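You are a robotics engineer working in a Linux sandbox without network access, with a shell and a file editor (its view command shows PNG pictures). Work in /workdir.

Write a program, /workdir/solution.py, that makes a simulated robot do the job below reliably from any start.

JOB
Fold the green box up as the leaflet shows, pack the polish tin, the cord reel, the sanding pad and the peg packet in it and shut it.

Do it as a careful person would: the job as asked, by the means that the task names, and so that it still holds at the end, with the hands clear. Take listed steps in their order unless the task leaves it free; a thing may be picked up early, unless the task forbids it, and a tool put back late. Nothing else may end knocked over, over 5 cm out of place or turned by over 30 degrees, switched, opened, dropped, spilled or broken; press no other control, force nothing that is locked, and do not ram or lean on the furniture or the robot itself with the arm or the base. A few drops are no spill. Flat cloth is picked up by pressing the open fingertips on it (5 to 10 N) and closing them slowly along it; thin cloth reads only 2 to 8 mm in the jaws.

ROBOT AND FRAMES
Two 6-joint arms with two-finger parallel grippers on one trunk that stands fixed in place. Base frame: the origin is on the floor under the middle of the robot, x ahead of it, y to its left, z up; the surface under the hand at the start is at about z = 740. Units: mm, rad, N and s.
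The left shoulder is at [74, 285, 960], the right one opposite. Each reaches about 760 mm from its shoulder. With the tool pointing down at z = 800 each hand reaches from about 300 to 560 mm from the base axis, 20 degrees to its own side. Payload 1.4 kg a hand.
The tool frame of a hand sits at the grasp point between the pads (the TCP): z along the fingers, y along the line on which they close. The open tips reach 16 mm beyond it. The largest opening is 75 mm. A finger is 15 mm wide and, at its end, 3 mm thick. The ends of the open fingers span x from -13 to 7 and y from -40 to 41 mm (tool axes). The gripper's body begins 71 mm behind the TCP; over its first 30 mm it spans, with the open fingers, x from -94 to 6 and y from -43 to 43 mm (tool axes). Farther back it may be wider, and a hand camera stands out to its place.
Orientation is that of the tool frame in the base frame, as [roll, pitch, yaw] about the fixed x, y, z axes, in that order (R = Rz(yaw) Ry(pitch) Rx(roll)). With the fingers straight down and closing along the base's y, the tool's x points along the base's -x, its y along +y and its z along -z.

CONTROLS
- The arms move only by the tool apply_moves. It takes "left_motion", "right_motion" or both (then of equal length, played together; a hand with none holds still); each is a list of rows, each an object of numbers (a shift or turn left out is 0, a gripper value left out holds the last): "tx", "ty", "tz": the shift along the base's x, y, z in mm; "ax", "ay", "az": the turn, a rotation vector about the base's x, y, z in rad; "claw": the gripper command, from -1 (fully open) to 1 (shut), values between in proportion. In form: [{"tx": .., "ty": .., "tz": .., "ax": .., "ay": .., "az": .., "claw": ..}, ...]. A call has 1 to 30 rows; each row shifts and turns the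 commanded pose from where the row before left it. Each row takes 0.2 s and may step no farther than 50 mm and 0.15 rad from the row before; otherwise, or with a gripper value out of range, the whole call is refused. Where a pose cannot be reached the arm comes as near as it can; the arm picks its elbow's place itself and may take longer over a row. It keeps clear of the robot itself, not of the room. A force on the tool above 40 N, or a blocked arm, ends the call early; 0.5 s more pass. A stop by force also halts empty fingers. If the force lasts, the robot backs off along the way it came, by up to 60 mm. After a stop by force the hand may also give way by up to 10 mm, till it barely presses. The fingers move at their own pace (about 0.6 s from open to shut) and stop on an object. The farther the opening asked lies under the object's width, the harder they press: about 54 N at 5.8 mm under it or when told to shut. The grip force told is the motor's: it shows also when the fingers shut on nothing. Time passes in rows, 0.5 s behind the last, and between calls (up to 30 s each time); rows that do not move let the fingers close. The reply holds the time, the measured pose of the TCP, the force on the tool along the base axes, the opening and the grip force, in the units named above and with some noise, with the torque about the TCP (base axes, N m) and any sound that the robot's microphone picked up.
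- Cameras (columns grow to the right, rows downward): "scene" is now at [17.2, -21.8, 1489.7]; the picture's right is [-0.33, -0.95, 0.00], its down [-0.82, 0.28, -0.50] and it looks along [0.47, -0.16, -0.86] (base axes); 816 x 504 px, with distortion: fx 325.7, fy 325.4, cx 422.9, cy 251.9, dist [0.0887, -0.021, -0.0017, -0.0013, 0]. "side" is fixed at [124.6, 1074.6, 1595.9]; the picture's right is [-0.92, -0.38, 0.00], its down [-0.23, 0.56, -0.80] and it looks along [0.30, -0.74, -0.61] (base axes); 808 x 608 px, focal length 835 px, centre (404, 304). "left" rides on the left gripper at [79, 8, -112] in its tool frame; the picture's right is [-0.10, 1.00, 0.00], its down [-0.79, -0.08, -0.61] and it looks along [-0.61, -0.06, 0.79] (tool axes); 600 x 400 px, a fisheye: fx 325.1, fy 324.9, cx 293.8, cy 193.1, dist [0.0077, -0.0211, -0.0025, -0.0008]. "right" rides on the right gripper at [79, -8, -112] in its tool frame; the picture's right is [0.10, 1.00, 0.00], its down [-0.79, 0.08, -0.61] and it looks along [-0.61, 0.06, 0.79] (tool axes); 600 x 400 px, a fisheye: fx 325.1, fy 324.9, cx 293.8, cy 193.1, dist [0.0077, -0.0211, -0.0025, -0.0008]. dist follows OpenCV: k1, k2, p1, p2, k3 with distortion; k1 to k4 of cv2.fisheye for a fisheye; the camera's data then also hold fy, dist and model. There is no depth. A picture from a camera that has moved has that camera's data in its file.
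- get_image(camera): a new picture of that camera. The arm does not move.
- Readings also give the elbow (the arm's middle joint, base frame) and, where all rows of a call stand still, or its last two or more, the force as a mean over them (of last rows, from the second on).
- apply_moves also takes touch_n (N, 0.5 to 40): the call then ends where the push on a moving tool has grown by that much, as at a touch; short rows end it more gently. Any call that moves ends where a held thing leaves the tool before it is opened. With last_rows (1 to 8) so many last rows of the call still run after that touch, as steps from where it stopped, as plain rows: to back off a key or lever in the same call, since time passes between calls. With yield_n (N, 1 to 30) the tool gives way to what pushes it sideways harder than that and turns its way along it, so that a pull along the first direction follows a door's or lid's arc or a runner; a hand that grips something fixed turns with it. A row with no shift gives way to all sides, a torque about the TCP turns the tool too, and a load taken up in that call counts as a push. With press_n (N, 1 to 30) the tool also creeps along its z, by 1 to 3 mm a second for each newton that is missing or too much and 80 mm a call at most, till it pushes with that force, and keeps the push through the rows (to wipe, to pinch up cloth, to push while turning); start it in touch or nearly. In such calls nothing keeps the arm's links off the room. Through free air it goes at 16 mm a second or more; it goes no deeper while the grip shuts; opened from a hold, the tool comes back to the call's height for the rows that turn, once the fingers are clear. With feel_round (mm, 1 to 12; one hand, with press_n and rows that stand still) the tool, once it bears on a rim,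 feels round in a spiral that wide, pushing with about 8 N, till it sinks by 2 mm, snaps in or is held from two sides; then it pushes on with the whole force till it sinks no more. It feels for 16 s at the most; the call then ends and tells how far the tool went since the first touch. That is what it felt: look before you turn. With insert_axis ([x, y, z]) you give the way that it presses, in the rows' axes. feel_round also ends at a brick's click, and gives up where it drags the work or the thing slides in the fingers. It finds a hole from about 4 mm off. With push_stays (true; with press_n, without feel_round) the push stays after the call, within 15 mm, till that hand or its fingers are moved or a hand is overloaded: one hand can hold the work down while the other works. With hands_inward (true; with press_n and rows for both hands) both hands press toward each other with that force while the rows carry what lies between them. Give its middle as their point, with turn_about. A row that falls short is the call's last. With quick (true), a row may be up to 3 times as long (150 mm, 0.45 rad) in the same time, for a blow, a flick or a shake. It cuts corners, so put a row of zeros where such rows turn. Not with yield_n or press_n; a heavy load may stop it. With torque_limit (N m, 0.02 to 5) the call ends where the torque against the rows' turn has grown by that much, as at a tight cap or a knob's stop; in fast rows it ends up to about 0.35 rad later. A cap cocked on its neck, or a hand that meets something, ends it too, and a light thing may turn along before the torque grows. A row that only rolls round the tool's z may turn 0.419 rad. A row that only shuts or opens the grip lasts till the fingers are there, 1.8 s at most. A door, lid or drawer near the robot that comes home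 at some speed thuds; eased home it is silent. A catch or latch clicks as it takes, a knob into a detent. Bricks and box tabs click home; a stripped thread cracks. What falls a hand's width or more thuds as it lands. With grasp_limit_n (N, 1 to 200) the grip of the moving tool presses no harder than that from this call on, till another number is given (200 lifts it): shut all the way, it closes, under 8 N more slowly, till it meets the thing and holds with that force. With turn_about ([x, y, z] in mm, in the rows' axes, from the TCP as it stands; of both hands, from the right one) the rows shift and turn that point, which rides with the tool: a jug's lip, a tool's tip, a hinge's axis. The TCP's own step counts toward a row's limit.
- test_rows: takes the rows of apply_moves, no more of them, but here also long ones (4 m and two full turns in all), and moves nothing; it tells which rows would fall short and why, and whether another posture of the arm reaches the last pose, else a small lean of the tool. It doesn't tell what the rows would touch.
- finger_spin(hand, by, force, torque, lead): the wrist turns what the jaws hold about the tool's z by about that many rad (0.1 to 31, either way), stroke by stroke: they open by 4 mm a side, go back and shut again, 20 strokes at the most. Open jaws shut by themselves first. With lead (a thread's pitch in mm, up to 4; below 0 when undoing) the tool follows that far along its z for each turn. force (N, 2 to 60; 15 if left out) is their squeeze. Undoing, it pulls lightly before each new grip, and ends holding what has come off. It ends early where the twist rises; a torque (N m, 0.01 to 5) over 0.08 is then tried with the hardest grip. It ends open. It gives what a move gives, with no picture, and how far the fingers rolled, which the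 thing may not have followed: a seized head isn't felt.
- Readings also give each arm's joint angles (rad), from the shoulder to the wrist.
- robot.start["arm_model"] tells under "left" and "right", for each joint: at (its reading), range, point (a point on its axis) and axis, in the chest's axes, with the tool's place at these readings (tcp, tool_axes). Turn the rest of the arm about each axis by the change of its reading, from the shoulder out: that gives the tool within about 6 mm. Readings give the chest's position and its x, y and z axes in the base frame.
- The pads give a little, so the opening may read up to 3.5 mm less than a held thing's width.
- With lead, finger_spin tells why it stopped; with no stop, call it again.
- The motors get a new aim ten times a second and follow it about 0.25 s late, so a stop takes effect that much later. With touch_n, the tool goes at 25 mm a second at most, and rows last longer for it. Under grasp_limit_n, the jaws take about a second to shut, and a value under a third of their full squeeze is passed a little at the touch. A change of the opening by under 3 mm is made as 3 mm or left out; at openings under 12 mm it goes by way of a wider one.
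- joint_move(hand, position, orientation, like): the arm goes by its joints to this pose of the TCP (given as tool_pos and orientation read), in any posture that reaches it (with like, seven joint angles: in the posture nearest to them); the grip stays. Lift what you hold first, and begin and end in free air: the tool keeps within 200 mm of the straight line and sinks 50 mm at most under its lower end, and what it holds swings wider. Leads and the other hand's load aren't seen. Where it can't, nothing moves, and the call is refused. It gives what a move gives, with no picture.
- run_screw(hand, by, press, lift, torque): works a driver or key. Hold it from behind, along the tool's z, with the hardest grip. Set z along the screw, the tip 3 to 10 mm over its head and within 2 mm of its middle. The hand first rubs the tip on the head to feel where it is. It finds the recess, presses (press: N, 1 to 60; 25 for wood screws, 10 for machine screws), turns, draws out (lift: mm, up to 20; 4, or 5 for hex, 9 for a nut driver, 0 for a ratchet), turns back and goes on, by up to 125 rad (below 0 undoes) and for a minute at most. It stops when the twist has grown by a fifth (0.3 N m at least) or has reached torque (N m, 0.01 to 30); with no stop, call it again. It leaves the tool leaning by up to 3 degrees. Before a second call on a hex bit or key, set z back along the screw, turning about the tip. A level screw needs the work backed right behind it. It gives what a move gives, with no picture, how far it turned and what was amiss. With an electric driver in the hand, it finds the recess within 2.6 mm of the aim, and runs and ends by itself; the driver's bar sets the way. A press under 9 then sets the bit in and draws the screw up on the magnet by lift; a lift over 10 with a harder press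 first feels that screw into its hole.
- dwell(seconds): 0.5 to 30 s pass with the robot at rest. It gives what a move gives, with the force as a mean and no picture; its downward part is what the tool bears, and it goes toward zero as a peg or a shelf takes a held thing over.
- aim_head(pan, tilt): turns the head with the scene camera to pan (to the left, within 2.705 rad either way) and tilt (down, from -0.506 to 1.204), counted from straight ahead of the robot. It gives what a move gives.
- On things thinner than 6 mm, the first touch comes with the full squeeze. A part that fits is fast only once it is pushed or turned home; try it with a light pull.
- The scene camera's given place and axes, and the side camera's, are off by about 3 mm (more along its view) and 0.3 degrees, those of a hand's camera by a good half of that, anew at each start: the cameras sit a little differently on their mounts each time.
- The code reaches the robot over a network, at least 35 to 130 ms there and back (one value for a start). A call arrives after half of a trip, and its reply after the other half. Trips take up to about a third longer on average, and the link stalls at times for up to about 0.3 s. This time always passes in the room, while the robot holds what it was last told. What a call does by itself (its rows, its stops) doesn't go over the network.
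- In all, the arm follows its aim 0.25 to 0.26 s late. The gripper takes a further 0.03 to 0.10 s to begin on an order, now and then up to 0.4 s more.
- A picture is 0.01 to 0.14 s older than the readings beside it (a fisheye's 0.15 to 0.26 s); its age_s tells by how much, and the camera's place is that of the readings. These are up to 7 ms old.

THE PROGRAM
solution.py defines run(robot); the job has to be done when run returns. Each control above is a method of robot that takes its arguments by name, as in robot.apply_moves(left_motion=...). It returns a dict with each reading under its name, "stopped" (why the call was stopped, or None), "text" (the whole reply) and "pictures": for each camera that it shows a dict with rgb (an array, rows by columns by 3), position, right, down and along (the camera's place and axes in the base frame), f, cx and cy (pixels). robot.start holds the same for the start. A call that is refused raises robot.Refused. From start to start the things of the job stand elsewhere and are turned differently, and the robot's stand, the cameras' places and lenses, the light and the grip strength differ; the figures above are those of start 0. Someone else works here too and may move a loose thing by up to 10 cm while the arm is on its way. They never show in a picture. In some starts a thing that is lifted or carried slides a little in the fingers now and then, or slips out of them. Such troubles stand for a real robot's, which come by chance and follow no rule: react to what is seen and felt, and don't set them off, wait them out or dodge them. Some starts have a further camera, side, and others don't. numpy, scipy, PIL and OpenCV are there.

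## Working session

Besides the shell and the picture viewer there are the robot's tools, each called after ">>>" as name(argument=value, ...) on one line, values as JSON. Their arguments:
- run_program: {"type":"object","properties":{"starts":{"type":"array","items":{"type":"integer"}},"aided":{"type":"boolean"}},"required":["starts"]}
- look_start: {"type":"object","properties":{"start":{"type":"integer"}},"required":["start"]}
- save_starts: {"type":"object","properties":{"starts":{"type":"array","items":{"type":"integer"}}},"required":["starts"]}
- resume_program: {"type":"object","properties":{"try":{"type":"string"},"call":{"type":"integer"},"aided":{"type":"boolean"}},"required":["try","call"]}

Start 0 reads:
time: 0.0
left_tool_pos: [272.4, 26.3, 953.0]
left_orientation: [3.141, 0.005, 3.14]
left_wrist_force: [-0.6, -0.7, -0.7]
left_ft_torque: [0.01, 0.02, 0.01]
left_opening: 75.0
left_gripper_force: 0.1
left_joint angles: [0.82, 0.398, 0.0, 1.452, 1.288, 1.574, 0.819]
left_elbow: [143.0, 210.9, 1202.9]
right_tool_pos: [330.9, -215.9, 952.6]
right_orientation: [3.14, 0.0, 3.14]
right_wrist_force: [-1.3, -0.4, 0.2]
right_ft_torque: [-0.02, 0.0, 0.01]
right_opening: 75.0
right_gripper_force: 0.0
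right_joint angles: [0.26, 0.209, 0.0, 1.703, 1.229, 1.569, 0.262]
right_elbow: [131.7, -281.0, 1218.1]
chest position: [-0.0, -0.2, 959.9]
chest axes: [[1.0, 0.0, 0.0], [0.0, 1.0, 0.0], [0.0, 0.0, 1.0]]
head pan, tilt: [-0.332, 1.044]
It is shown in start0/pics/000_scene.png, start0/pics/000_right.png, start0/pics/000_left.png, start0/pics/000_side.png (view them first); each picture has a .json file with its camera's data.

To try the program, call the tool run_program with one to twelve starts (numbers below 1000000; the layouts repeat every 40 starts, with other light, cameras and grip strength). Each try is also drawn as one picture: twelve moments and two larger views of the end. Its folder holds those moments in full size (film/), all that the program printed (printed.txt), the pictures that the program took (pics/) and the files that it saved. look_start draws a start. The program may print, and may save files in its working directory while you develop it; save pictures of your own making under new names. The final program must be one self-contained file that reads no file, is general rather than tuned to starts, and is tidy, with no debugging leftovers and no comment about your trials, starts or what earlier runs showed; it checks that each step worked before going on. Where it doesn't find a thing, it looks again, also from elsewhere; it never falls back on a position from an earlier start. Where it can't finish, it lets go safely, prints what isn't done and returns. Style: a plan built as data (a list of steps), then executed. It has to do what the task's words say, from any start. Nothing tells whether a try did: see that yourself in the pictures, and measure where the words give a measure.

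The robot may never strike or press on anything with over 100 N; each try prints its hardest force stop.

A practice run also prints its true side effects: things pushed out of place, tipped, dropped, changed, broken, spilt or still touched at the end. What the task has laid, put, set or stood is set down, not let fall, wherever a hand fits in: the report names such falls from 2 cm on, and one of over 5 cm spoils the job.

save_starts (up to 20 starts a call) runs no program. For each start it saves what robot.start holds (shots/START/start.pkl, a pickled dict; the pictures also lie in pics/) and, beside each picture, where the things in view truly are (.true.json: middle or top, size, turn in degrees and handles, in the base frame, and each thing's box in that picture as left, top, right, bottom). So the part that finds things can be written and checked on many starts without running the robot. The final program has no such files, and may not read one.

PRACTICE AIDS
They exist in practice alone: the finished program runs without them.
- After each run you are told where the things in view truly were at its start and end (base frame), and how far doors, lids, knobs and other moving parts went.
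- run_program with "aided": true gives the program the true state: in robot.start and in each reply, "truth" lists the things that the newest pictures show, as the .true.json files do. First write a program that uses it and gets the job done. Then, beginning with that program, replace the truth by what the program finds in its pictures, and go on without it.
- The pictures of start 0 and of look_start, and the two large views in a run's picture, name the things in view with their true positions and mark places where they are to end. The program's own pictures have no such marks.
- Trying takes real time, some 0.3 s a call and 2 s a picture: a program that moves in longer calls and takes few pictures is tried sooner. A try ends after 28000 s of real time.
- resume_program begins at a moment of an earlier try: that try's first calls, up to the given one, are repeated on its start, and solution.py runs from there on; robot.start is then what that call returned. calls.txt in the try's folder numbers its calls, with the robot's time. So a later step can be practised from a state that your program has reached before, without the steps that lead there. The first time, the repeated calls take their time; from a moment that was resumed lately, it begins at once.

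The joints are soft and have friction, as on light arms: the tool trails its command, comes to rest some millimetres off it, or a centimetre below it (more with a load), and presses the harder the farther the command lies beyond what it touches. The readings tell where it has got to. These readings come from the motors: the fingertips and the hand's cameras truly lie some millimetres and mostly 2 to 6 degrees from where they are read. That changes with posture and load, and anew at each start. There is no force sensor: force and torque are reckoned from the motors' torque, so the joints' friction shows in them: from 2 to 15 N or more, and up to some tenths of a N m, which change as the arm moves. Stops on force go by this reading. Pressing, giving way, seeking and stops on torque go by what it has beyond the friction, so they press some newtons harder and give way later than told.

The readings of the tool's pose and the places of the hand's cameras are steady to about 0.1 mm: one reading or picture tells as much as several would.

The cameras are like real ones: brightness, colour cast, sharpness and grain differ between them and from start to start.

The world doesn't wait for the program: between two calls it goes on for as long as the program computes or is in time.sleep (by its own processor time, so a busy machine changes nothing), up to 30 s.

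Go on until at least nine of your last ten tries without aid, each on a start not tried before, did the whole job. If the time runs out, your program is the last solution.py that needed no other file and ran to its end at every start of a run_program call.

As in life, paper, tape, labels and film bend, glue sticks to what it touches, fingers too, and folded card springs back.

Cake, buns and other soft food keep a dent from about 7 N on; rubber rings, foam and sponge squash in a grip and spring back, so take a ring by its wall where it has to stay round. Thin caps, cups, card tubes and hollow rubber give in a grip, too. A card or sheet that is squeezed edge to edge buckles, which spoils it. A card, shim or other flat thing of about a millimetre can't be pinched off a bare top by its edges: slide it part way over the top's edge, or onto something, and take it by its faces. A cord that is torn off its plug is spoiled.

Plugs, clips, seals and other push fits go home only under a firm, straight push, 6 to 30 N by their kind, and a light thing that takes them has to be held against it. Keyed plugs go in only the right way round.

```bash
cd /workdir; ls -laR . | head -60; nproc; free -g; python3 -c "import cv2, scipy, numpy; print(cv2.__version__, scipy.__version__, numpy.__version__)"
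```

```text
.:
total 16
drwxr-xr-x  4 agent agent 4096 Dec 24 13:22 .
drwxr-xr-x 22 root  root  4096 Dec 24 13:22 ..
drwxr-xr-x  2 agent agent 4096 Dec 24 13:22 pics
drwxr-xr-x  3 agent agent 4096 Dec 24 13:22 start0

./pics:
total 8
drwxr-xr-x 2 agent agent 4096 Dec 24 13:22 .
drwxr-xr-x 4 agent agent 4096 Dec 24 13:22 ..

./start0:
total 12
drwxr-xr-x 3 agent agent 4096 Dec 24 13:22 .
drwxr-xr-x 4 agent agent 4096 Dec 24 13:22 ..
drwxr-xr-x 2 agent agent 4096 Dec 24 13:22 pics

./start0/pics:
total 1956
drwxr-xr-x 2 agent agent   4096 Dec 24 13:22 .
drwxr-xr-x 3 agent agent   4096 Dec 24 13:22 ..
-rw-r--r-- 1 agent agent    272 Jan  1  1970 000_left.json
-rw-r--r-- 1 agent agent 344097 Jan  1  1970 000_left.png
-rw-r--r-- 1 agent agent    275 Jan  1  1970 000_right.json
-rw-r--r-- 1 agent agent 310388 Jan  1  1970 000_right.png
-rw-r--r-- 1 agent agent    274 Jan  1  1970 000_scene.json
-rw-r--r-- 1 agent agent 535887 Jan  1  1970 000_scene.png
-rw-r--r-- 1 agent agent    198 Jan  1  1970 000_side.json
-rw-r--r-- 1 agent agent 782271 Jan  1  1970 000_side.png
2
               total        used        free      shared  buff/cache   available
Mem:               3           0           3           0           0           3
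Swap:              0           0           0
4.12.0 1.16.1 2.3.5
```

View /workdir/start0/pics/000_scene.png

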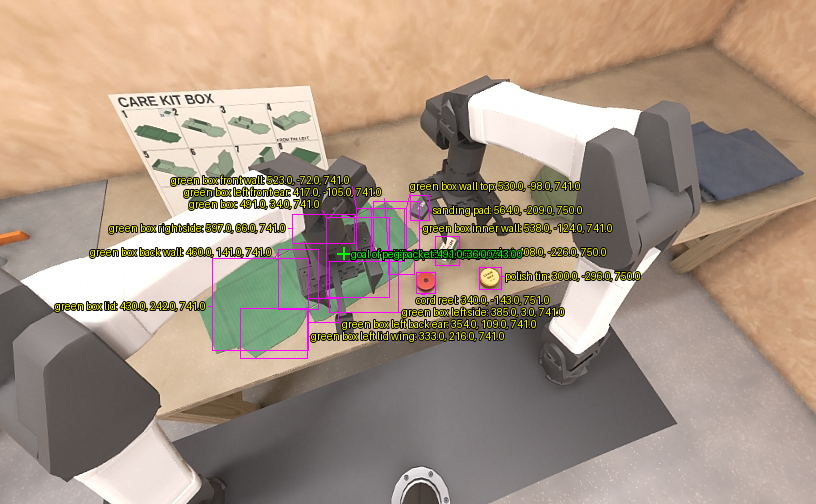

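View /workdir/start0/pics/000_right.png

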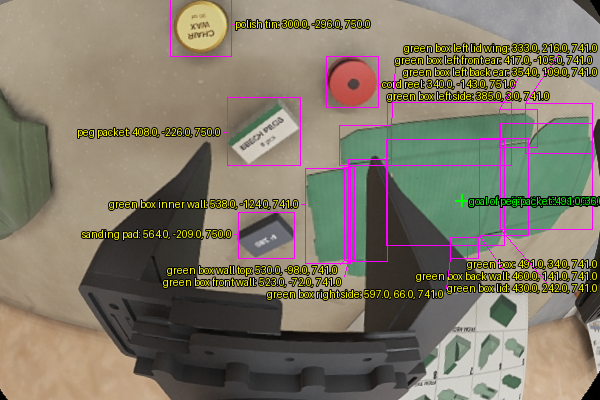

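View /workdir/start0/pics/000_left.png

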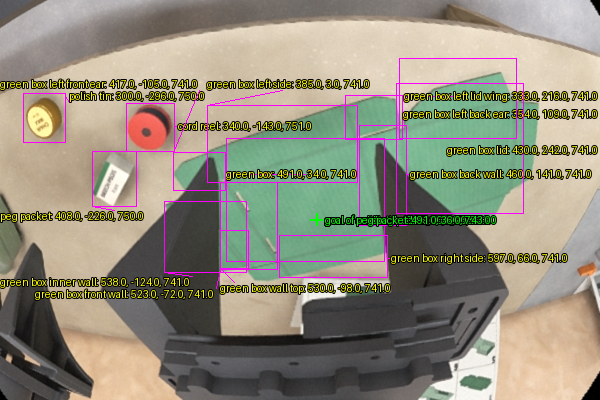

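View /workdir/start0/pics/000_side.png

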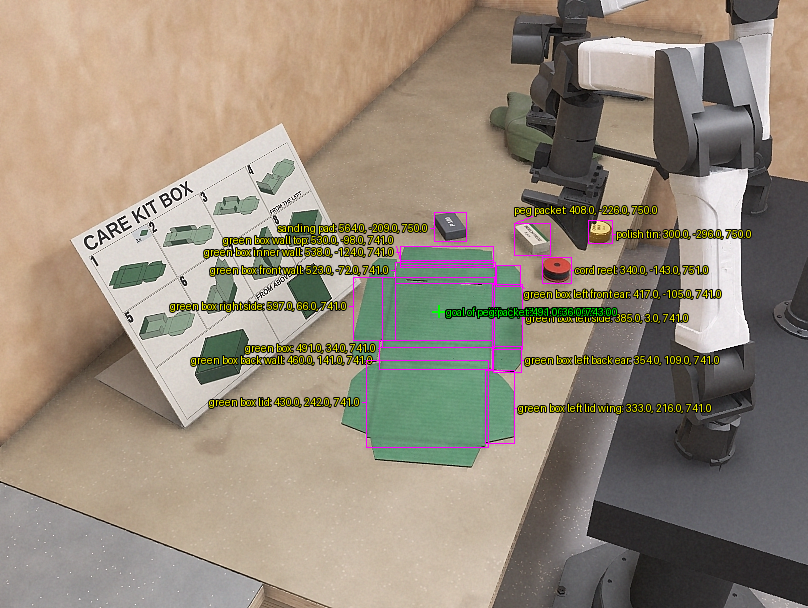

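>>> save_starts(starts=[0,1,2,3,4,5,6,7,8,9,10,11,12,13,14,15,16,17,18,19])

```text
shots/0: start.pkl, pics/000_scene.true.json, pics/000_right.true.json, pics/000_left.true.json, pics/000_side.true.json
shots/1: start.pkl, pics/000_scene.true.json, pics/000_right.true.json, pics/000_left.true.json, pics/000_side.true.json
shots/2: start.pkl, pics/000_scene.true.json, pics/000_right.true.json, pics/000_left.true.json, pics/000_side.true.json
shots/3: start.pkl, pics/000_scene.true.json, pics/000_right.true.json, pics/000_left.true.json, pics/000_side.true.json
shots/4: start.pkl, pics/000_scene.true.json, pics/000_right.true.json, pics/000_left.true.json, pics/000_side.true.json
shots/5: start.pkl, pics/000_scene.true.json, pics/000_right.true.json, pics/000_left.true.json, pics/000_side.true.json
shots/6: start.pkl, pics/000_scene.true.json, pics/000_right.true.json, pics/000_left.true.json, pics/000_side.true.json
shots/7: start.pkl, pics/000_scene.true.json, pics/000_right.true.json, pics/000_left.true.json, pics/000_side.true.json
shots/8: start.pkl, pics/000_scene.true.json, pics/000_right.true.json, pics/000_left.true.json, pics/000_side.true.json
shots/9: start.pkl, pics/000_scene.true.json, pics/000_right.true.json, pics/000_left.true.json, pics/000_side.true.json
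shots/10: start.pkl, pics/000_scene.true.json, pics/000_right.true.json, pics/000_left.true.json, pics/000_side.true.json
shots/11: start.pkl, pics/000_scene.true.json, pics/000_right.true.json, pics/000_left.true.json, pics/000_side.true.json
shots/12: start.pkl, pics/000_scene.true.json, pics/000_right.true.json, pics/000_left.true.json, pics/000_side.true.json
shots/13: start.pkl, pics/000_scene.true.json, pics/000_right.true.json, pics/000_left.true.json, pics/000_side.true.json
shots/14: start.pkl, pics/000_scene.true.json, pics/000_right.true.json, pics/000_left.true.json, pics/000_side.true.json
shots/15: start.pkl, pics/000_scene.true.json, pics/000_right.true.json, pics/000_left.true.json, pics/000_side.true.json
shots/16: start.pkl, pics/000_scene.true.json, pics/000_right.true.json, pics/000_left.true.json, pics/000_side.true.json
shots/17: start.pkl, pics/000_scene.true.json, pics/000_right.true.json, pics/000_left.true.json, pics/000_side.true.json
shots/18: start.pkl, pics/000_scene.true.json, pics/000_right.true.json, pics/000_left.true.json, pics/000_side.true.json
shots/19: start.pkl, pics/000_scene.true.json, pics/000_right.true.json, pics/000_left.true.json, pics/000_side.true.json
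```

```bash
cd /workdir; for f in start0/pics/*.json; do echo $f; cat $f; echo; done
```

```text
start0/pics/000_left.json
{"position": [193.2, 33.7, 1064.5], "right": [0.0989, 0.9951, 0.0006], "down": [0.7841, -0.0783, 0.6157], "along": [0.6128, -0.0604, -0.788], "f": 325.1, "cx": 293.8, "cy": 193.1, "fy": 324.9, "dist": [0.0077, -0.0211, -0.0025, -0.0008], "model": "fisheye", "age_s": 0.25}
start0/pics/000_right.json
{"position": [251.1, -223.0, 1064.7], "right": [-0.0957, 0.9954, 0.0022], "down": [0.7872, 0.0744, 0.6123], "along": [0.6094, 0.0604, -0.7906], "f": 325.1, "cx": 293.8, "cy": 193.1, "fy": 324.9, "dist": [0.0077, -0.0211, -0.0025, -0.0008], "model": "fisheye", "age_s": 0.198}
start0/pics/000_scene.json
{"position": [17.2, -21.8, 1489.7], "right": [-0.3259, -0.9454, 0.0], "down": [-0.8174, 0.2818, -0.5025], "along": [0.475, -0.1638, -0.8646], "f": 325.7, "cx": 422.9, "cy": 251.9, "fy": 325.4, "dist": [0.0887, -0.021, -0.0017, -0.0013, 0], "model": "radial", "age_s": 0.025}
start0/pics/000_side.json
{"position": [124.6, 1074.6, 1595.9], "right": [-0.9245, -0.3811, 0.0], "down": [-0.2307, 0.5597, -0.7959], "along": [0.3034, -0.7359, -0.6054], "f": 835.2, "cx": 404.0, "cy": 304.0, "age_s": 0.101}
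```

>>> save_starts(starts=[20,21,22,23,24,25,26,27,28,29,30,31,32,33,34,35,36,37,38,39])

```text
shots/20: start.pkl, pics/000_scene.true.json, pics/000_right.true.json, pics/000_left.true.json, pics/000_side.true.json
shots/21: start.pkl, pics/000_scene.true.json, pics/000_right.true.json, pics/000_left.true.json, pics/000_side.true.json
shots/22: start.pkl, pics/000_scene.true.json, pics/000_right.true.json, pics/000_left.true.json, pics/000_side.true.json
shots/23: start.pkl, pics/000_scene.true.json, pics/000_right.true.json, pics/000_left.true.json, pics/000_side.true.json
shots/24: start.pkl, pics/000_scene.true.json, pics/000_right.true.json, pics/000_left.true.json, pics/000_side.true.json
shots/25: start.pkl, pics/000_scene.true.json, pics/000_right.true.json, pics/000_left.true.json, pics/000_side.true.json
shots/26: start.pkl, pics/000_scene.true.json, pics/000_right.true.json, pics/000_left.true.json, pics/000_side.true.json
shots/27: start.pkl, pics/000_scene.true.json, pics/000_right.true.json, pics/000_left.true.json, pics/000_side.true.json
shots/28: start.pkl, pics/000_scene.true.json, pics/000_right.true.json, pics/000_left.true.json, pics/000_side.true.json
shots/29: start.pkl, pics/000_scene.true.json, pics/000_right.true.json, pics/000_left.true.json, pics/000_side.true.json
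shots/30: start.pkl, pics/000_scene.true.json, pics/000_right.true.json, pics/000_left.true.json, pics/000_side.true.json
shots/31: start.pkl, pics/000_scene.true.json, pics/000_right.true.json, pics/000_left.true.json, pics/000_side.true.json
shots/32: start.pkl, pics/000_scene.true.json, pics/000_right.true.json, pics/000_left.true.json, pics/000_side.true.json
shots/33: start.pkl, pics/000_scene.true.json, pics/000_right.true.json, pics/000_left.true.json, pics/000_side.true.json
shots/34: start.pkl, pics/000_scene.true.json, pics/000_right.true.json, pics/000_left.true.json, pics/000_side.true.json
shots/35: start.pkl, pics/000_scene.true.json, pics/000_right.true.json, pics/000_left.true.json, pics/000_side.true.json
shots/36: start.pkl, pics/000_scene.true.json, pics/000_right.true.json, pics/000_left.true.json, pics/000_side.true.json
shots/37: start.pkl, pics/000_scene.true.json, pics/000_right.true.json, pics/000_left.true.json, pics/000_side.true.json
shots/38: start.pkl, pics/000_scene.true.json, pics/000_right.true.json, pics/000_left.true.json, pics/000_side.true.json
shots/39: start.pkl, pics/000_scene.true.json, pics/000_right.true.json, pics/000_left.true.json, pics/000_side.true.json
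```

```bash
cd /workdir; ls shots/0 shots/0/pics; cat shots/0/pics/000_side.true.json; echo; cat shots/0/pics/000_left.true.json; python3 -c "
import pickle
s=pickle.load(open('shots/0/start.pkl','rb'))
for k,v in s.items():
    if k=='pictures':
        for c,p in v.items(): print(c,{a:(b if a!='rgb' else b.shape) for a,b in p.items()})
    else: print(k,repr(v))
"
```

```text
shots/0:
pics
start.pkl

shots/0/pics:
000_left.json
000_left.png
000_left.true.json
000_right.json
000_right.png
000_right.true.json
000_scene.json
000_scene.png
000_scene.true.json
000_side.json
000_side.png
000_side.true.json
{"time_s": 0.0, "things": [{"name": "green box", "centre": [491.0, 34.0, 741.0], "size": [173.0, 173.0, 3.0], "yaw": 16.0, "tilt": 0, "foot_top_z": [740.0, 743.0], "box": [382, 277, 494, 347]}, {"name": "polish tin", "centre": [300.0, -296.0, 750.0], "size": [51.0, 51.0, 20.0], "yaw": -79.0, "tilt": 0, "foot_top_z": [740.0, 760.0], "box": [588, 220, 612, 243]}, {"name": "green box inside", "top": [491.0, 36.0, 743.0], "size": [146.0, 136.0], "yaw": 16.0}, {"name": "cord reel", "centre": [340.0, -143.0, 751.0], "size": [48.0, 48.0, 22.0], "yaw": 71.0, "tilt": 0, "foot_top_z": [740.0, 762.0], "box": [542, 257, 571, 283]}, {"name": "sanding pad", "centre": [564.0, -209.0, 750.0], "size": [66.0, 42.0, 20.0], "yaw": -50.0, "tilt": 0, "foot_top_z": [740.0, 760.0], "box": [434, 212, 466, 241]}, {"name": "peg packet", "centre": [408.0, -226.0, 750.0], "size": [70.0, 36.0, 21.0], "yaw": 135.0, "tilt": 0, "foot_top_z": [740.0, 761.0], "box": [514, 223, 550, 255]}, {"name": "green box left side", "centre": [385.0, 3.0, 741.0], "moves": "turns", "axis": [-0.28, 0.96, 0.0], "pivot": [408.0, 10.0, 741.0], "now": 0.0, "shut_open": [90.0, 0.0], "box": [492, 284, 522, 349]}, {"name": "green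 box left back ear", "centre": [354.0, 109.0, 741.0], "handles": [[357.0, 131.0, 741.0]], "moves": "turns", "axis": [0.96, 0.28, 0.0], "pivot": [361.0, 83.0, 741.0], "now": 0.0, "shut_open": [90.0, 0.0], "box": [493, 346, 521, 372]}, {"name": "green box left front ear", "centre": [417.0, -105.0, 741.0], "handles": [[433.0, -124.0, 741.0]], "moves": "turns", "axis": [-0.96, -0.28, 0.0], "pivot": [408.0, -77.0, 741.0], "now": -0.0, "shut_open": [90.0, 0.0], "box": [496, 265, 520, 286]}, {"name": "green box left lid wing", "centre": [333.0, 216.0, 741.0], "handles": [[317.0, 223.0, 741.0]], "moves": "turns", "axis": [-0.28, 0.96, 0.0], "pivot": [351.0, 219.0, 741.0], "now": 0.0, "shut_open": [90.0, 0.0], "box": [485, 370, 514, 443]}, {"name": "green box back wall", "centre": [460.0, 141.0, 741.0], "moves": "turns", "axis": [0.96, 0.28, 0.0], "pivot": [467.0, 117.0, 741.0], "now": -0.0, "shut_open": [90.0, 0.0], "box": [379, 340, 492, 369]}, {"name": "green box inner wall", "centre": [538.0, -124.0, 741.0], "handles": [[542.0, -139.0, 741.0]], "moves": "turns", "axis": [-0.96, -0.28, 0.0], "pivot": [531.0, -101.0, 741.0], "now": 0.0, "shut_open": [90.0, 0.0], "box": [400, 246, 493, 265]}, {"name": "green box wall top", "centre": [530.0, -98.0, 741.0], "moves": "turns", "axis": [-0.96, -0.28, 0.0], "pivot": [529.0, -95.0, 741.0], "now": -0.0, "shut_open": [90.0, 0.0], "box": [400, 260, 493, 267]}, {"name": "green box front wall", "centre": [523.0, -72.0, 741.0], "moves": "turns", "axis": [-0.96, -0.28, 0.0], "pivot": [516.0, -49.0, 741.0], "now": -0.0, "shut_open": [90.0, 0.0], "box": [395, 262, 495, 283]}, {"name": "green box lid", "centre": [430.0, 242.0, 741.0], "moves": "turns", "axis": [0.96, 0.28, 0.0], "pivot": [453.0, 163.0, 741.0], "now": 0.0, "shut_open": [90.0, 0.0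], "box": [366, 360, 488, 447]}, {"name": "green box right side", "centre": [597.0, 66.0, 741.0], "moves": "turns", "axis": [0.28, -0.96, 0.0], "pivot": [574.0, 59.0, 741.0], "now": 0.0, "shut_open": [90.0, 0.0], "box": [353, 277, 395, 340]}]}
{"time_s": 0.0, "things": [{"name": "green box", "centre": [491.0, 34.0, 741.0], "size": [173.0, 173.0, 3.0], "yaw": 16.0, "tilt": 0, "foot_top_z": [740.0, 743.0], "box": [226, 138, 384, 261]}, {"name": "polish tin", "centre": [300.0, -296.0, 750.0], "size": [51.0, 51.0, 20.0], "yaw": -79.0, "tilt": 0, "foot_top_z": [740.0, 760.0], "box": [23, 93, 65, 142]}, {"name": "green box inside", "top": [491.0, 36.0, 743.0], "size": [146.0, 136.0], "yaw": 16.0}, {"name": "cord reel", "centre": [340.0, -143.0, 751.0], "size": [48.0, 48.0, 22.0], "yaw": 71.0, "tilt": 0, "foot_top_z": [740.0, 762.0], "box": [126, 103, 174, 151]}, {"name": "sanding pad", "centre": [564.0, -209.0, 750.0], "size": [66.0, 42.0, 20.0], "yaw": -50.0, "tilt": 0, "foot_top_z": [740.0, 760.0]}, {"name": "peg packet", "centre": [408.0, -226.0, 750.0], "size": [70.0, 36.0, 21.0], "yaw": 135.0, "tilt": 0, "foot_top_z": [740.0, 761.0], "box": [92, 151, 136, 206]}, {"name": "green box left side", "centre": [385.0, 3.0, 741.0], "moves": "turns", "axis": [-0.28, 0.96, 0.0], "pivot": [408.0, 10.0, 741.0], "now": 0.0, "shut_open": [90.0, 0.0], "box": [207, 105, 357, 182]}, {"name": "green box left back ear", "centre": [354.0, 109.0, 741.0], "handles": [[357.0, 131.0, 741.0]], "moves": "turns", "axis": [0.96, 0.28, 0.0], "pivot": [361.0, 83.0, 741.0], "now": 0.0, "shut_open": [90.0, 0.0], "box": [345, 95, 402, 139]}, {"name": "green box left front ear", "centre": [417.0, -105.0, 741.0], "handles": [[433.0, -124.0, 741.0]], "moves": "turns", "axis": [-0.96, -0.28, 0.0], "pivot": [408.0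, -77.0, 741.0], "now": -0.0, "shut_open": [90.0, 0.0], "box": [173, 152, 225, 190]}, {"name": "green box left lid wing", "centre": [333.0, 216.0, 741.0], "handles": [[317.0, 223.0, 741.0]], "moves": "turns", "axis": [-0.28, 0.96, 0.0], "pivot": [351.0, 219.0, 741.0], "now": 0.0, "shut_open": [90.0, 0.0], "box": [399, 58, 516, 138]}, {"name": "green box back wall", "centre": [460.0, 141.0, 741.0], "moves": "turns", "axis": [0.96, 0.28, 0.0], "pivot": [467.0, 117.0, 741.0], "now": -0.0, "shut_open": [90.0, 0.0], "box": [359, 125, 406, 225]}, {"name": "green box inner wall", "centre": [538.0, -124.0, 741.0], "handles": [[542.0, -139.0, 741.0]], "moves": "turns", "axis": [-0.96, -0.28, 0.0], "pivot": [531.0, -101.0, 741.0], "now": 0.0, "shut_open": [90.0, 0.0], "box": [164, 201, 246, 272]}, {"name": "green box wall top", "centre": [530.0, -98.0, 741.0], "moves": "turns", "axis": [-0.96, -0.28, 0.0], "pivot": [529.0, -95.0, 741.0], "now": -0.0, "shut_open": [90.0, 0.0], "box": [220, 230, 248, 268]}, {"name": "green box front wall", "centre": [523.0, -72.0, 741.0], "moves": "turns", "axis": [-0.96, -0.28, 0.0], "pivot": [516.0, -49.0, 741.0], "now": -0.0, "shut_open": [90.0, 0.0], "box": [220, 182, 277, 269]}, {"name": "green box lid", "centre": [430.0, 242.0, 741.0], "moves": "turns", "axis": [0.96, 0.28, 0.0], "pivot": [453.0, 163.0, 741.0], "now": 0.0, "shut_open": [90.0, 0.0], "box": [396, 83, 523, 213]}, {"name": "green box right side", "centre": [597.0, 66.0, 741.0], "moves": "turns", "axis": [0.28, -0.96, 0.0], "pivot": [574.0, 59.0, 741.0], "now": 0.0, "shut_open": [90.0, 0.0], "box": [279, 235, 387, 277]}]}stopped None
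text 'time: 0.0\nleft_tool_pos: [272.4, 26.3, 953.0]\nleft_orientation: [3.141, 0.005, 3.14]\nleft_wrist_force: [-0.6, -0.7, -0.7]\nleft_ft_torque: [0.01, 0.02, 0.01]\nleft_opening: 75.0\nleft_gripper_force: 0.1\nleft_joint angles: [0.82, 0.398, 0.0, 1.452, 1.288, 1.574, 0.819]\nleft_elbow: [143.0, 210.9, 1202.9]\nright_tool_pos: [330.9, -215.9, 952.6]\nright_orientation: [3.14, 0.0, 3.14]\nright_wrist_force: [-1.3, -0.4, 0.2]\nright_ft_torque: [-0.02, 0.0, 0.01]\nright_opening: 75.0\nright_gripper_force: 0.0\nright_joint angles: [0.26, 0.209, 0.0, 1.703, 1.229, 1.569, 0.262]\nright_elbow: [131.7, -281.0, 1218.1]\nchest position: [-0.0, -0.2, 959.9]\nchest axes: [[1.0, 0.0, 0.0], [0.0, 1.0, 0.0], [0.0, 0.0, 1.0]]\nhead pan, tilt: [-0.332, 1.044]'
time 0.0
left_tool_pos [272.4, 26.3, 953.0]
left_orientation [3.141, 0.005, 3.14]
left_wrist_force [-0.6, -0.7, -0.7]
left_ft_torque [0.01, 0.02, 0.01]
left_opening 75.0
left_gripper_force 0.1
left_joint angles [0.82, 0.398, 0.0, 1.452, 1.288, 1.574, 0.819]
left_elbow [143.0, 210.9, 1202.9]
right_tool_pos [330.9, -215.9, 952.6]
right_orientation [3.14, 0.0, 3.14]
right_wrist_force [-1.3, -0.4, 0.2]
right_ft_torque [-0.02, 0.0, 0.01]
right_opening 75.0
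right_gripper_force 0.0
right_joint angles [0.26, 0.209, 0.0, 1.703, 1.229, 1.569, 0.262]
right_elbow [131.7, -281.0, 1218.1]
chest position [-0.0, -0.2, 959.9]
chest axes [[1.0, 0.0, 0.0], [0.0, 1.0, 0.0], [0.0, 0.0, 1.0]]
head pan, tilt [-0.332, 1.044]
scene {'position': array([  17.2,  -21.8, 1489.7]), 'right': array([-0.3259, -0.9454,  0.    ]), 'down': array([-0.8174,  0.2818, -0.5025]), 'along': array([ 0.475 , -0.1638, -0.8646]), 'f': 325.7, 'cx': 422.9, 'cy': 251.9, 'fy': 325.4, 'dist': array([ 0.0887, -0.021 , -0.0017, -0.0013,  0.    ]), 'model': 'radial', 'age_s': 0.025, 'rgb': (504, 816, 3)}
right {'position': array([ 251.1, -223. , 1064.7]), 'right': array([-0.0957,  0.9954,  0.0022]), 'down': array([0.7872, 0.0744, 0.6123]), 'along': array([ 0.6094,  0.0604, -0.7906]), 'f': 325.1, 'cx': 293.8, 'cy': 193.1, 'fy': 324.9, 'dist': array([ 0.0077, -0.0211, -0.0025, -0.0008]), 'model': 'fisheye', 'age_s': 0.198, 'rgb': (400, 600, 3)}
left {'position': array([ 193.2,   33.7, 1064.5]), 'right': array([9.890e-02, 9.951e-01, 6.000e-04]), 'down': array([ 0.7841, -0.0783,  0.6157]), 'along': array([ 0.6128, -0.0604, -0.788 ]), 'f': 325.1, 'cx': 293.8, 'cy': 193.1, 'fy': 324.9, 'dist': array([ 0.0077, -0.0211, -0.0025, -0.0008]), 'model': 'fisheye', 'age_s': 0.25, 'rgb': (400, 600, 3)}
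side {'position': array([ 124.6, 1074.6, 1595.9]), 'right': array([-0.9245, -0.3811,  0.    ]), 'down': array([-0.2307,  0.5597, -0.7959]), 'along': array([ 0.3034, -0.7359, -0.6054]), 'f': 835.2, 'cx': 404.0, 'cy': 304.0, 'age_s': 0.101, 'rgb': (608, 808, 3)}
arm_model {'left': {'at': [0.81996, 0.39776, 0.0, 1.45211, 1.2884, 1.57499, 0.81856], 'range': [[-2.58309, 3.01942], [-1.53589, 2.05949], [0.0, 0.0], [0.03491, 3.05433], [-1.53589, 1.53589], [0.03491, 3.10669], [-2.05949, 2.05949]], 'point': [[60.0, 300.0, -40.9], [73.6, 285.4, 0.0], [73.6, 285.4, 0.0], [143.4, 210.6, 243.4], [315.4, 26.3, 233.6], [342.5, -2.7, 159.7], [315.7, 26.2, 124.3]], 'axis': [[0.0, 0.0, -1.0], [0.7311, 0.6823, 0.0], [0.0, 0.0, 0.0], [0.7311, 0.6823, 0.0], [0.7311, 0.6823, 0.0], [0.6822, -0.7311, 0.0033], [-0.0053, -0.0004, 1.0]], 'slides': [False, False, False, False, False, False, False], 'tcp': [272.4, 26.3, -6.9], 'tool_axes': [[-1.0, 0.0013, -0.0053], [0.0013, 1.0, 0.0004], [0.0053, 0.0004, -1.0]]}, 'right': {'at': [0.25953, 0.20857, 0.0, 1.70344, 1.22854, 1.56853, 0.26145], 'range': [[-2.58309, 3.01942], [-1.53589, 2.05949], [0.0, 0.0], [0.03491, 3.05433], [-1.53589, 1.53589], [0.03491, 3.10669], [-2.05949, 2.05949]], 'point': [[60.0, -300.0, -40.9], [79.3, -294.8, 0.0], [79.3, -294.8, 0.0], [132.2, -280.8, 258.3], [374.7, -216.4, 232.8], [413.0, -206.3, 158.9], [374.8, -216.3, 123.5]], 'axis': [[0.0, 0.0, 1.0], [-0.2567, 0.9665, 0.0], [0.0, 0.0, 0.0], [-0.2567, 0.9665, 0.0], [-0.2567, 0.9665, 0.0], [-0.9665, -0.2567, -0.0011], [0.0005, 0.0026, -1.0]], 'slides': [False, False, False, False, False, False, False], 'tcp': [330.9, -215.9, -7.5], 'tool_axes': [[-1.0, 0.0019, -0.0005], [0.0019, 1.0, 0.0026], [0.0005, 0.0026, -1.0]]}}
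```

```bash
cd /workdir; mkdir -p tmp; python3 -c "
import cv2
im=cv2.imread('shots/0/pics/000_side.png')
c=im[110:440,60:370]
cv2.imwrite('tmp/a.png',cv2.resize(c,None,fx=4,fy=4,interpolation=cv2.INTER_CUBIC))
c=im[200:480,320:620]
cv2.imwrite('tmp/b.png',cv2.resize(c,None,fx=4,fy=4,interpolation=cv2.INTER_CUBIC))
"
python3 - <<'E'
import json,glob,numpy as np
for s in range(40):
    T={}
    for f in glob.glob(f'shots/{s}/pics/*.true.json'):
        for t in json.load(open(f))['things']: T[t['name']]=t
    b=T['green box']
    out=f"{s:2d} box {b['centre'][:3]} {b['size']} yaw {b['yaw']} in {T['green box inside']['size']} "
    for n in ['polish tin','cord reel','sanding pad','peg packet']:
        t=T.get(n)
        out+=f"| {n[:3]} {[int(x) for x in t['centre'][:2]]} {[int(x) for x in t['size']]} {int(t['yaw'])}" if t else f'| {n} -'
    print(out, [n for n in T if not n.startswith('green') and n not in ['polish tin','cord reel','sanding pad','peg packet']])
E
```

```text
 0 box [491.0, 34.0, 741.0] [173.0, 173.0, 3.0] yaw 16.0 in [146.0, 136.0] | pol [300, -296] [51, 51, 20] -79| cor [340, -143] [48, 48, 22] 71| san [564, -209] [66, 42, 20] -50| peg [408, -226] [70, 36, 21] 135 []
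 1 box [478.0, 145.0, 741.0] [173.0, 173.0, 3.0] yaw 33.0 in [146.0, 136.0] | pol [526, -293] [51, 51, 20] 59| cor [496, -125] [48, 48, 22] -90| san [407, -238] [66, 42, 20] -100| peg [729, -161] [70, 36, 21] -149 []
 2 box [372.0, 109.0, 741.0] [173.0, 173.0, 3.0] yaw 8.0 in [146.0, 136.0] | pol [258, -118] [51, 51, 20] 171| cor [398, -295] [48, 48, 22] 98| san [585, -111] [66, 42, 20] -108| peg [335, -171] [70, 36, 21] 76 []
 3 box [389.0, 83.0, 741.0] [173.0, 173.0, 3.0] yaw 12.0 in [146.0, 136.0] | pol [288, -312] [51, 51, 20] -24| cor [212, -73] [48, 48, 22] 159| san [358, -189] [66, 42, 20] 105| peg [473, -190] [70, 36, 21] 149 []
 4 box [446.0, 99.0, 741.0] [173.0, 173.0, 3.0] yaw 24.0 in [146.0, 136.0] | pol [434, -201] [51, 51, 20] -57| cor [648, -217] [48, 48, 22] -11| san [558, -149] [66, 42, 20] -65| peg [492, -350] [70, 36, 21] 159 []
 5 box [301.0, 270.0, 741.0] [173.0, 173.0, 3.0] yaw -10.0 in [146.0, 136.0] | pol [435, -77] [51, 51, 20] 142| cor [338, -93] [48, 48, 22] -70| san [286, 9] [66, 42, 20] -18| peg [385, -195] [70, 36, 21] 112 []
 6 box [383.0, 77.0, 741.0] [173.0, 173.0, 3.0] yaw 28.0 in [146.0, 136.0] | pol [250, -130] [51, 51, 20] 57| cor [215, -272] [48, 48, 22] -100| san [416, -280] [66, 42, 20] 69| peg [334, -245] [70, 36, 21] -111 []
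 7 box [526.0, 235.0, 741.0] [173.0, 173.0, 3.0] yaw 20.0 in [146.0, 136.0] | pol [445, -45] [51, 51, 20] -152| cor [365, -15] [48, 48, 22] -171| san [579, -75] [66, 42, 20] -37| peg [648, -225] [70, 36, 21] 85 []
 8 box [384.0, -27.0, 741.0] [173.0, 173.0, 3.0] yaw 3.0 in [146.0, 136.0] | pol [382, -286] [51, 51, 20] 178| cor [547, -278] [48, 48, 22] 79| san [291, -368] [66, 42, 20] -25| peg [245, -227] [70, 36, 21] 78 []
 9 box [405.0, 184.0, 741.0] [173.0, 173.0, 3.0] yaw 17.0 in [146.0, 136.0] | pol [364, -248] [51, 51, 20] -107| cor [383, -131] [48, 48, 22] 84| san [291, -177] [66, 42, 20] 2| peg [470, -259] [70, 36, 21] -71 []
10 box [390.0, 202.0, 741.0] [173.0, 173.0, 3.0] yaw 34.0 in [146.0, 136.0] | pol [468, -122] [51, 51, 20] 16| cor [533, -21] [48, 48, 22] -89| san [536, -206] [66, 42, 20] -151| peg [385, -238] [70, 36, 21] 121 []
11 box [435.0, 162.0, 741.0] [173.0, 173.0, 3.0] yaw -2.0 in [146.0, 136.0] | pol [428, -104] [51, 51, 20] 8| cor [600, -43] [48, 48, 22] 142| san [294, -196] [66, 42, 20] 88| peg [391, -188] [70, 36, 21] -38 []
12 box [495.0, 210.0, 741.0] [173.0, 173.0, 3.0] yaw 29.0 in [146.0, 136.0] | pol [511, -243] [51, 51, 20] -45| cor [519, -69] [48, 48, 22] -44| san [299, 9] [66, 42, 20] 103| peg [341, -93] [70, 36, 21] 132 []
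13 box [482.0, 62.0, 741.0] [173.0, 173.0, 3.0] yaw 2.0 in [146.0, 136.0] | pol [298, -70] [51, 51, 20] -24| cor [610, -256] [48, 48, 22] 70| san [426, -243] [66, 42, 20] -154| peg [326, -269] [70, 36, 21] -68 []
14 box [474.0, 129.0, 741.0] [173.0, 173.0, 3.0] yaw 31.0 in [146.0, 136.0] | pol [400, -182] [51, 51, 20] -85| cor [389, -372] [48, 48, 22] 10| san [486, -306] [66, 42, 20] -167| peg [528, -224] [70, 36, 21] -6 []
15 box [478.0, 325.0, 741.0] [173.0, 173.0, 3.0] yaw 21.0 in [146.0, 136.0] | pol [581, -259] [51, 51, 20] -8| cor [482, -4] [48, 48, 22] -95| san [378, -162] [66, 42, 20] -135| peg [535, -100] [70, 36, 21] 93 []
16 box [333.0, 174.0, 741.0] [173.0, 173.0, 3.0] yaw -13.0 in [146.0, 136.0] | pol [330, -79] [51, 51, 20] 138| cor [392, -190] [48, 48, 22] -136| san [490, -65] [66, 42, 20] -12| peg [615, -132] [70, 36, 21] -173 []
17 box [425.0, 162.0, 741.0] [173.0, 173.0, 3.0] yaw -24.0 in [146.0, 136.0] | pol [452, -180] [51, 51, 20] 169| cor [330, -320] [48, 48, 22] 103| san [441, -312] [66, 42, 20] 107| peg [544, -187] [70, 36, 21] -132 []
18 box [381.0, 133.0, 741.0] [173.0, 173.0, 3.0] yaw -23.0 in [146.0, 136.0] | pol [529, -254] [51, 51, 20] 60| cor [353, -264] [48, 48, 22] 23| san [508, -84] [66, 42, 20] -171| peg [643, -27] [70, 36, 21] 116 []
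19 box [510.0, 169.0, 741.0] [173.0, 173.0, 3.0] yaw 41.0 in [146.0, 136.0] | pol [374, -257] [51, 51, 20] 79| cor [411, -99] [48, 48, 22] 162| san [503, -72] [66, 42, 20] -147| peg [644, -217] [70, 36, 21] 66 []
20 box [374.0, 291.0, 741.0] [173.0, 173.0, 3.0] yaw 47.0 in [146.0, 136.0] | pol [316, -255] [51, 51, 20] -79| cor [410, -4] [48, 48, 22] 134| san [308, -111] [66, 42, 20] 19| peg [578, -79] [70, 36, 21] -175 []
21 box [374.0, 194.0, 741.0] [173.0, 173.0, 3.0] yaw 6.0 in [146.0, 136.0] | pol [371, -110] [51, 51, 20] 78| cor [430, -260] [48, 48, 22] -53| san [504, -109] [66, 42, 20] -105| peg [566, -244] [70, 36, 21] -134 []
22 box [458.0, 135.0, 741.0] [173.0, 173.0, 3.0] yaw -16.0 in [146.0, 136.0] | pol [439, -268] [51, 51, 20] -50| cor [326, -139] [48, 48, 22] 130| san [562, -139] [66, 42, 20] 124| peg [628, -36] [70, 36, 21] 172 []
23 box [405.0, 167.0, 741.0] [173.0, 173.0, 3.0] yaw -6.0 in [146.0, 136.0] | pol [316, -235] [51, 51, 20] -175| cor [295, -102] [48, 48, 22] 107| san [424, -213] [66, 42, 20] 123| peg [494, -102] [70, 36, 21] 12 []
24 box [472.0, 317.0, 741.0] [173.0, 173.0, 3.0] yaw 171.0 in [146.0, 136.0] | pol [256, 90] [51, 51, 20] -178| cor [423, -244] [48, 48, 22] -179| san [314, -87] [66, 42, 20] -56| peg [487, -91] [70, 36, 21] -105 []
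25 box [522.0, 272.0, 741.0] [173.0, 173.0, 3.0] yaw -172.0 in [146.0, 136.0] | pol [540, -179] [51, 51, 20] 77| cor [428, -191] [48, 48, 22] 71| san [414, -86] [66, 42, 20] -136| peg [494, -270] [70, 36, 21] 31 []
26 box [325.0, 241.0, 741.0] [173.0, 173.0, 3.0] yaw 9.0 in [146.0, 136.0] | pol [221, -61] [51, 51, 20] 92| cor [309, -4] [48, 48, 22] -66| san [450, 1] [66, 42, 20] 50| peg [341, -133] [70, 36, 21] 107 []
27 box [488.0, 97.0, 741.0] [173.0, 173.0, 3.0] yaw -153.0 in [146.0, 136.0] | pol [382, -263] [51, 51, 20] 70| cor [390, -346] [48, 48, 22] 134| san [380, -162] [66, 42, 20] 108| peg [583, -299] [70, 36, 21] -57 []
28 box [491.0, 173.0, 741.0] [173.0, 173.0, 3.0] yaw 3.0 in [146.0, 136.0] | pol [475, -63] [51, 51, 20] -75| cor [475, -148] [48, 48, 22] 164| san [600, -211] [66, 42, 20] 0| peg [692, -67] [70, 36, 21] 105 []
29 box [487.0, 184.0, 741.0] [173.0, 173.0, 3.0] yaw 20.0 in [146.0, 136.0] | pol [384, -160] [51, 51, 20] -141| cor [373, -311] [48, 48, 22] -154| san [551, -136] [66, 42, 20] -15| peg [538, -221] [70, 36, 21] -153 []
30 box [479.0, 206.0, 741.0] [173.0, 173.0, 3.0] yaw 7.0 in [146.0, 136.0] | pol [424, -168] [51, 51, 20] 14| cor [422, -314] [48, 48, 22] 176| san [593, -200] [66, 42, 20] -36| peg [405, -64] [70, 36, 21] -78 []
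31 box [394.0, 139.0, 741.0] [173.0, 173.0, 3.0] yaw 6.0 in [146.0, 136.0] | pol [342, -131] [51, 51, 20] 19| cor [561, -57] [48, 48, 22] -148| san [668, -77] [66, 42, 20] 2| peg [436, -174] [70, 36, 21] -60 []
32 box [475.0, 267.0, 741.0] [173.0, 173.0, 3.0] yaw -4.0 in [146.0, 136.0] | pol [404, -124] [51, 51, 20] -72| cor [577, -147] [48, 48, 22] -13| san [372, -14] [66, 42, 20] 94| peg [295, -20] [70, 36, 21] -66 []
33 box [513.0, 72.0, 741.0] [173.0, 173.0, 3.0] yaw 27.0 in [146.0, 136.0] | pol [441, -151] [51, 51, 20] -88| cor [567, -348] [48, 48, 22] -76| san [458, -376] [66, 42, 20] -150| peg [648, -152] [70, 36, 21] -148 []
34 box [386.0, 184.0, 741.0] [173.0, 173.0, 3.0] yaw -8.0 in [146.0, 136.0] | pol [491, -195] [51, 51, 20] 94| cor [385, -249] [48, 48, 22] -43| san [347, -160] [66, 42, 20] -99| peg [562, -327] [70, 36, 21] 106 []
35 box [418.0, 223.0, 741.0] [173.0, 173.0, 3.0] yaw -11.0 in [146.0, 136.0] | pol [318, -3] [51, 51, 20] -22| cor [444, -160] [48, 48, 22] -72| san [490, -70] [66, 42, 20] 8| peg [400, -39] [70, 36, 21] 90 []
36 box [410.0, 110.0, 741.0] [173.0, 173.0, 3.0] yaw -28.0 in [146.0, 136.0] | pol [219, -70] [51, 51, 20] -134| cor [252, -342] [48, 48, 22] 157| san [450, -139] [66, 42, 20] 105| peg [383, -360] [70, 36, 21] 81 []
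37 box [383.0, 223.0, 741.0] [173.0, 173.0, 3.0] yaw -23.0 in [146.0, 136.0] | pol [478, -340] [51, 51, 20] 12| cor [303, -109] [48, 48, 22] -36| san [526, -156] [66, 42, 20] 37| peg [390, -97] [70, 36, 21] 14 []
38 box [524.0, 33.0, 741.0] [173.0, 173.0, 3.0] yaw 2.0 in [146.0, 136.0] | pol [320, -62] [51, 51, 20] -23| cor [386, -144] [48, 48, 22] -108| san [431, -362] [66, 42, 20] -95| peg [417, -248] [70, 36, 21] -155 []
39 box [402.0, 172.0, 741.0] [173.0, 173.0, 3.0] yaw -5.0 in [146.0, 136.0] | pol [504, -36] [51, 51, 20] -6| cor [474, -122] [48, 48, 22] 26| san [296, -217] [66, 42, 20] -156| peg [387, -98] [70, 36, 21] 157 []
```

View /workdir/tmp/a.png

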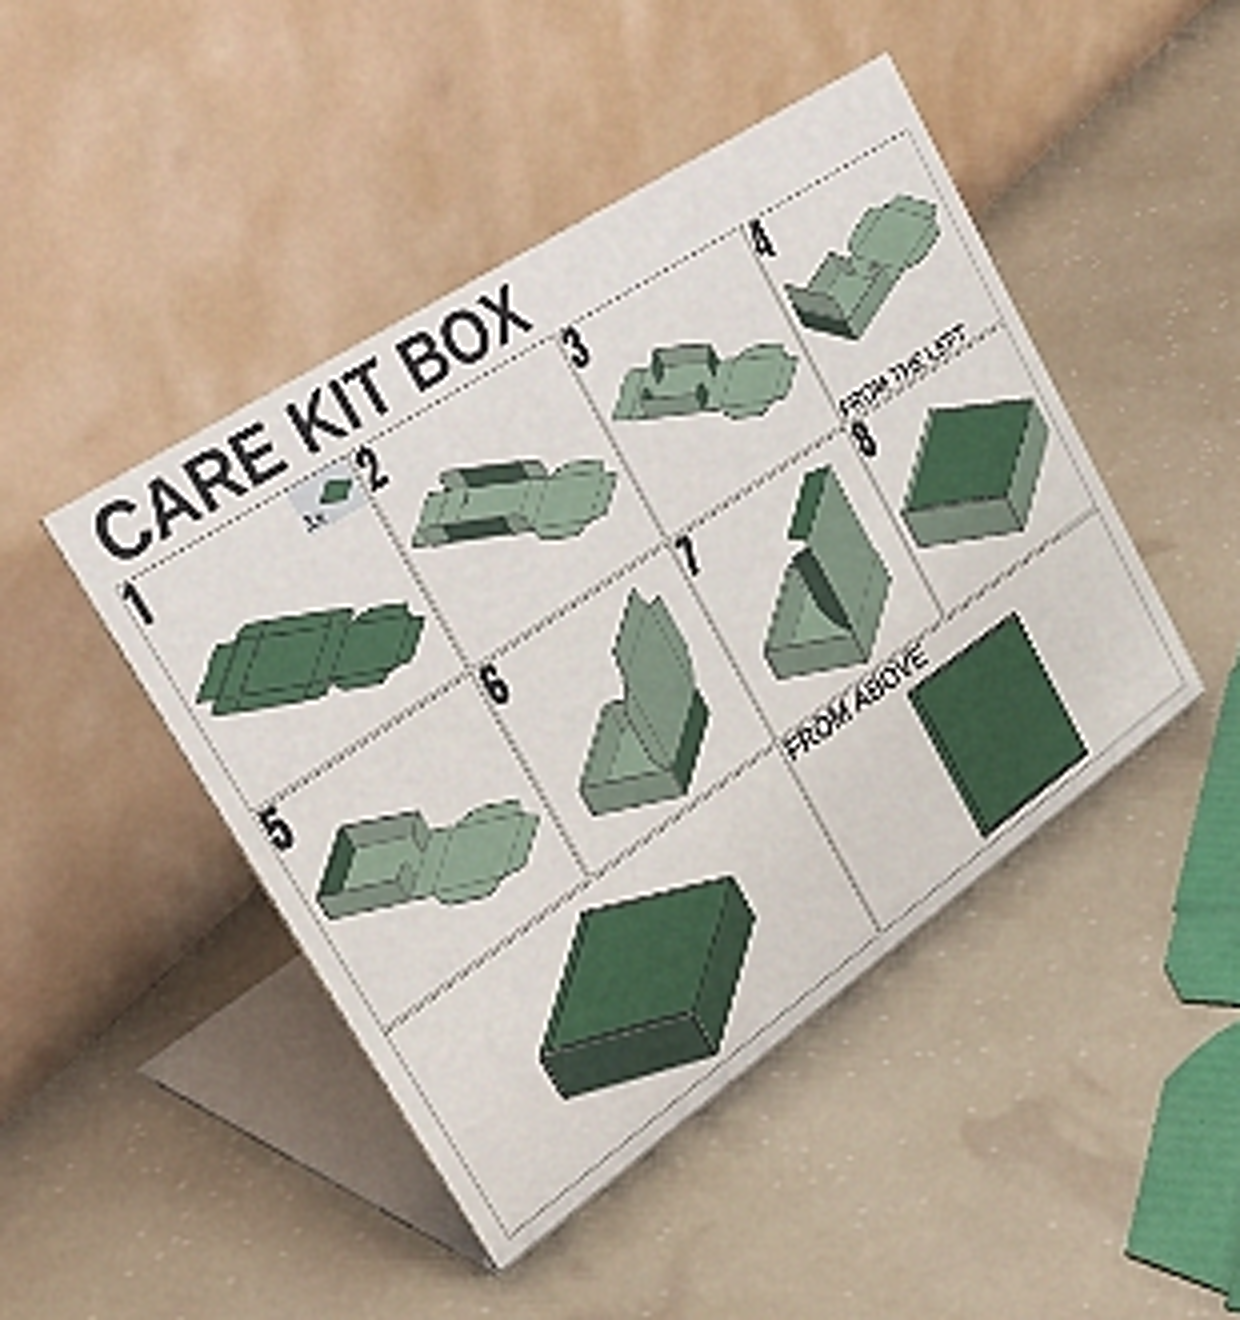

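View /workdir/tmp/b.png

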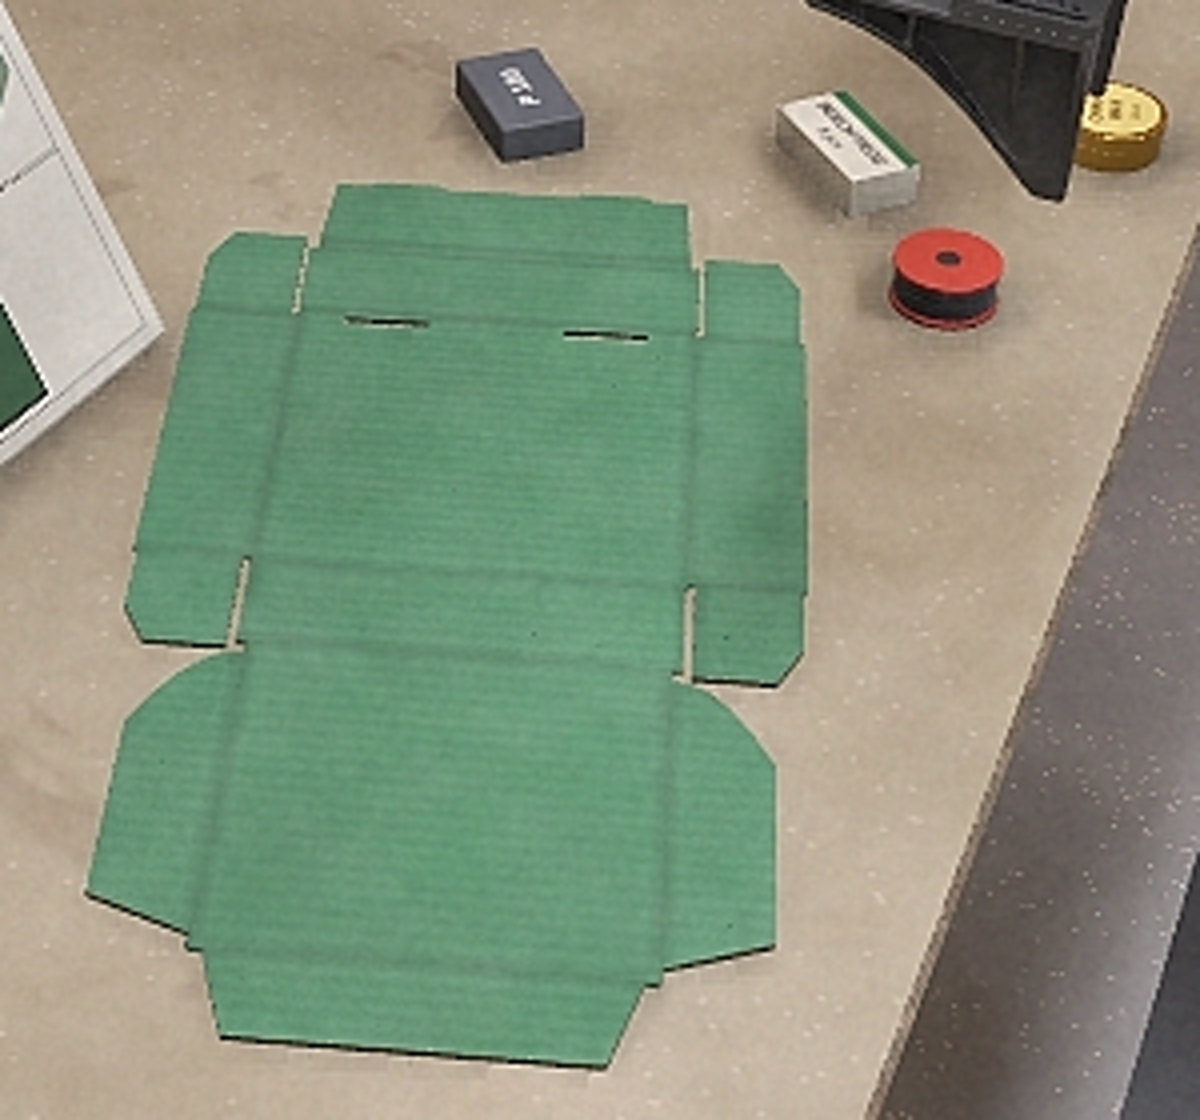

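```bash
cd /workdir; python3 - <<'E'
import cv2,numpy as np
for cam in ['scene','side']:
  for k in range(2):
    ims=[]
    for s in range(20*k,20*k+20):
        im=cv2.imread(f'shots/{s}/pics/000_{cam}.png')
        im=cv2.resize(im,(480,int(480*im.shape[0]/im.shape[1])),interpolation=cv2.INTER_AREA) if im is not None else np.zeros((300,480,3),np.uint8)
        im=cv2.resize(im,(480,300 if cam=='scene' else 360))
        cv2.putText(im,str(s),(5,25),0,0.9,(0,0,255),2)
        ims.append(im)
    cv2.imwrite(f'tmp/m_{cam}{k}.png',np.vstack([np.hstack(ims[i*4:i*4+4]) for i in range(5)]))
E
```

```text
(no output)
```

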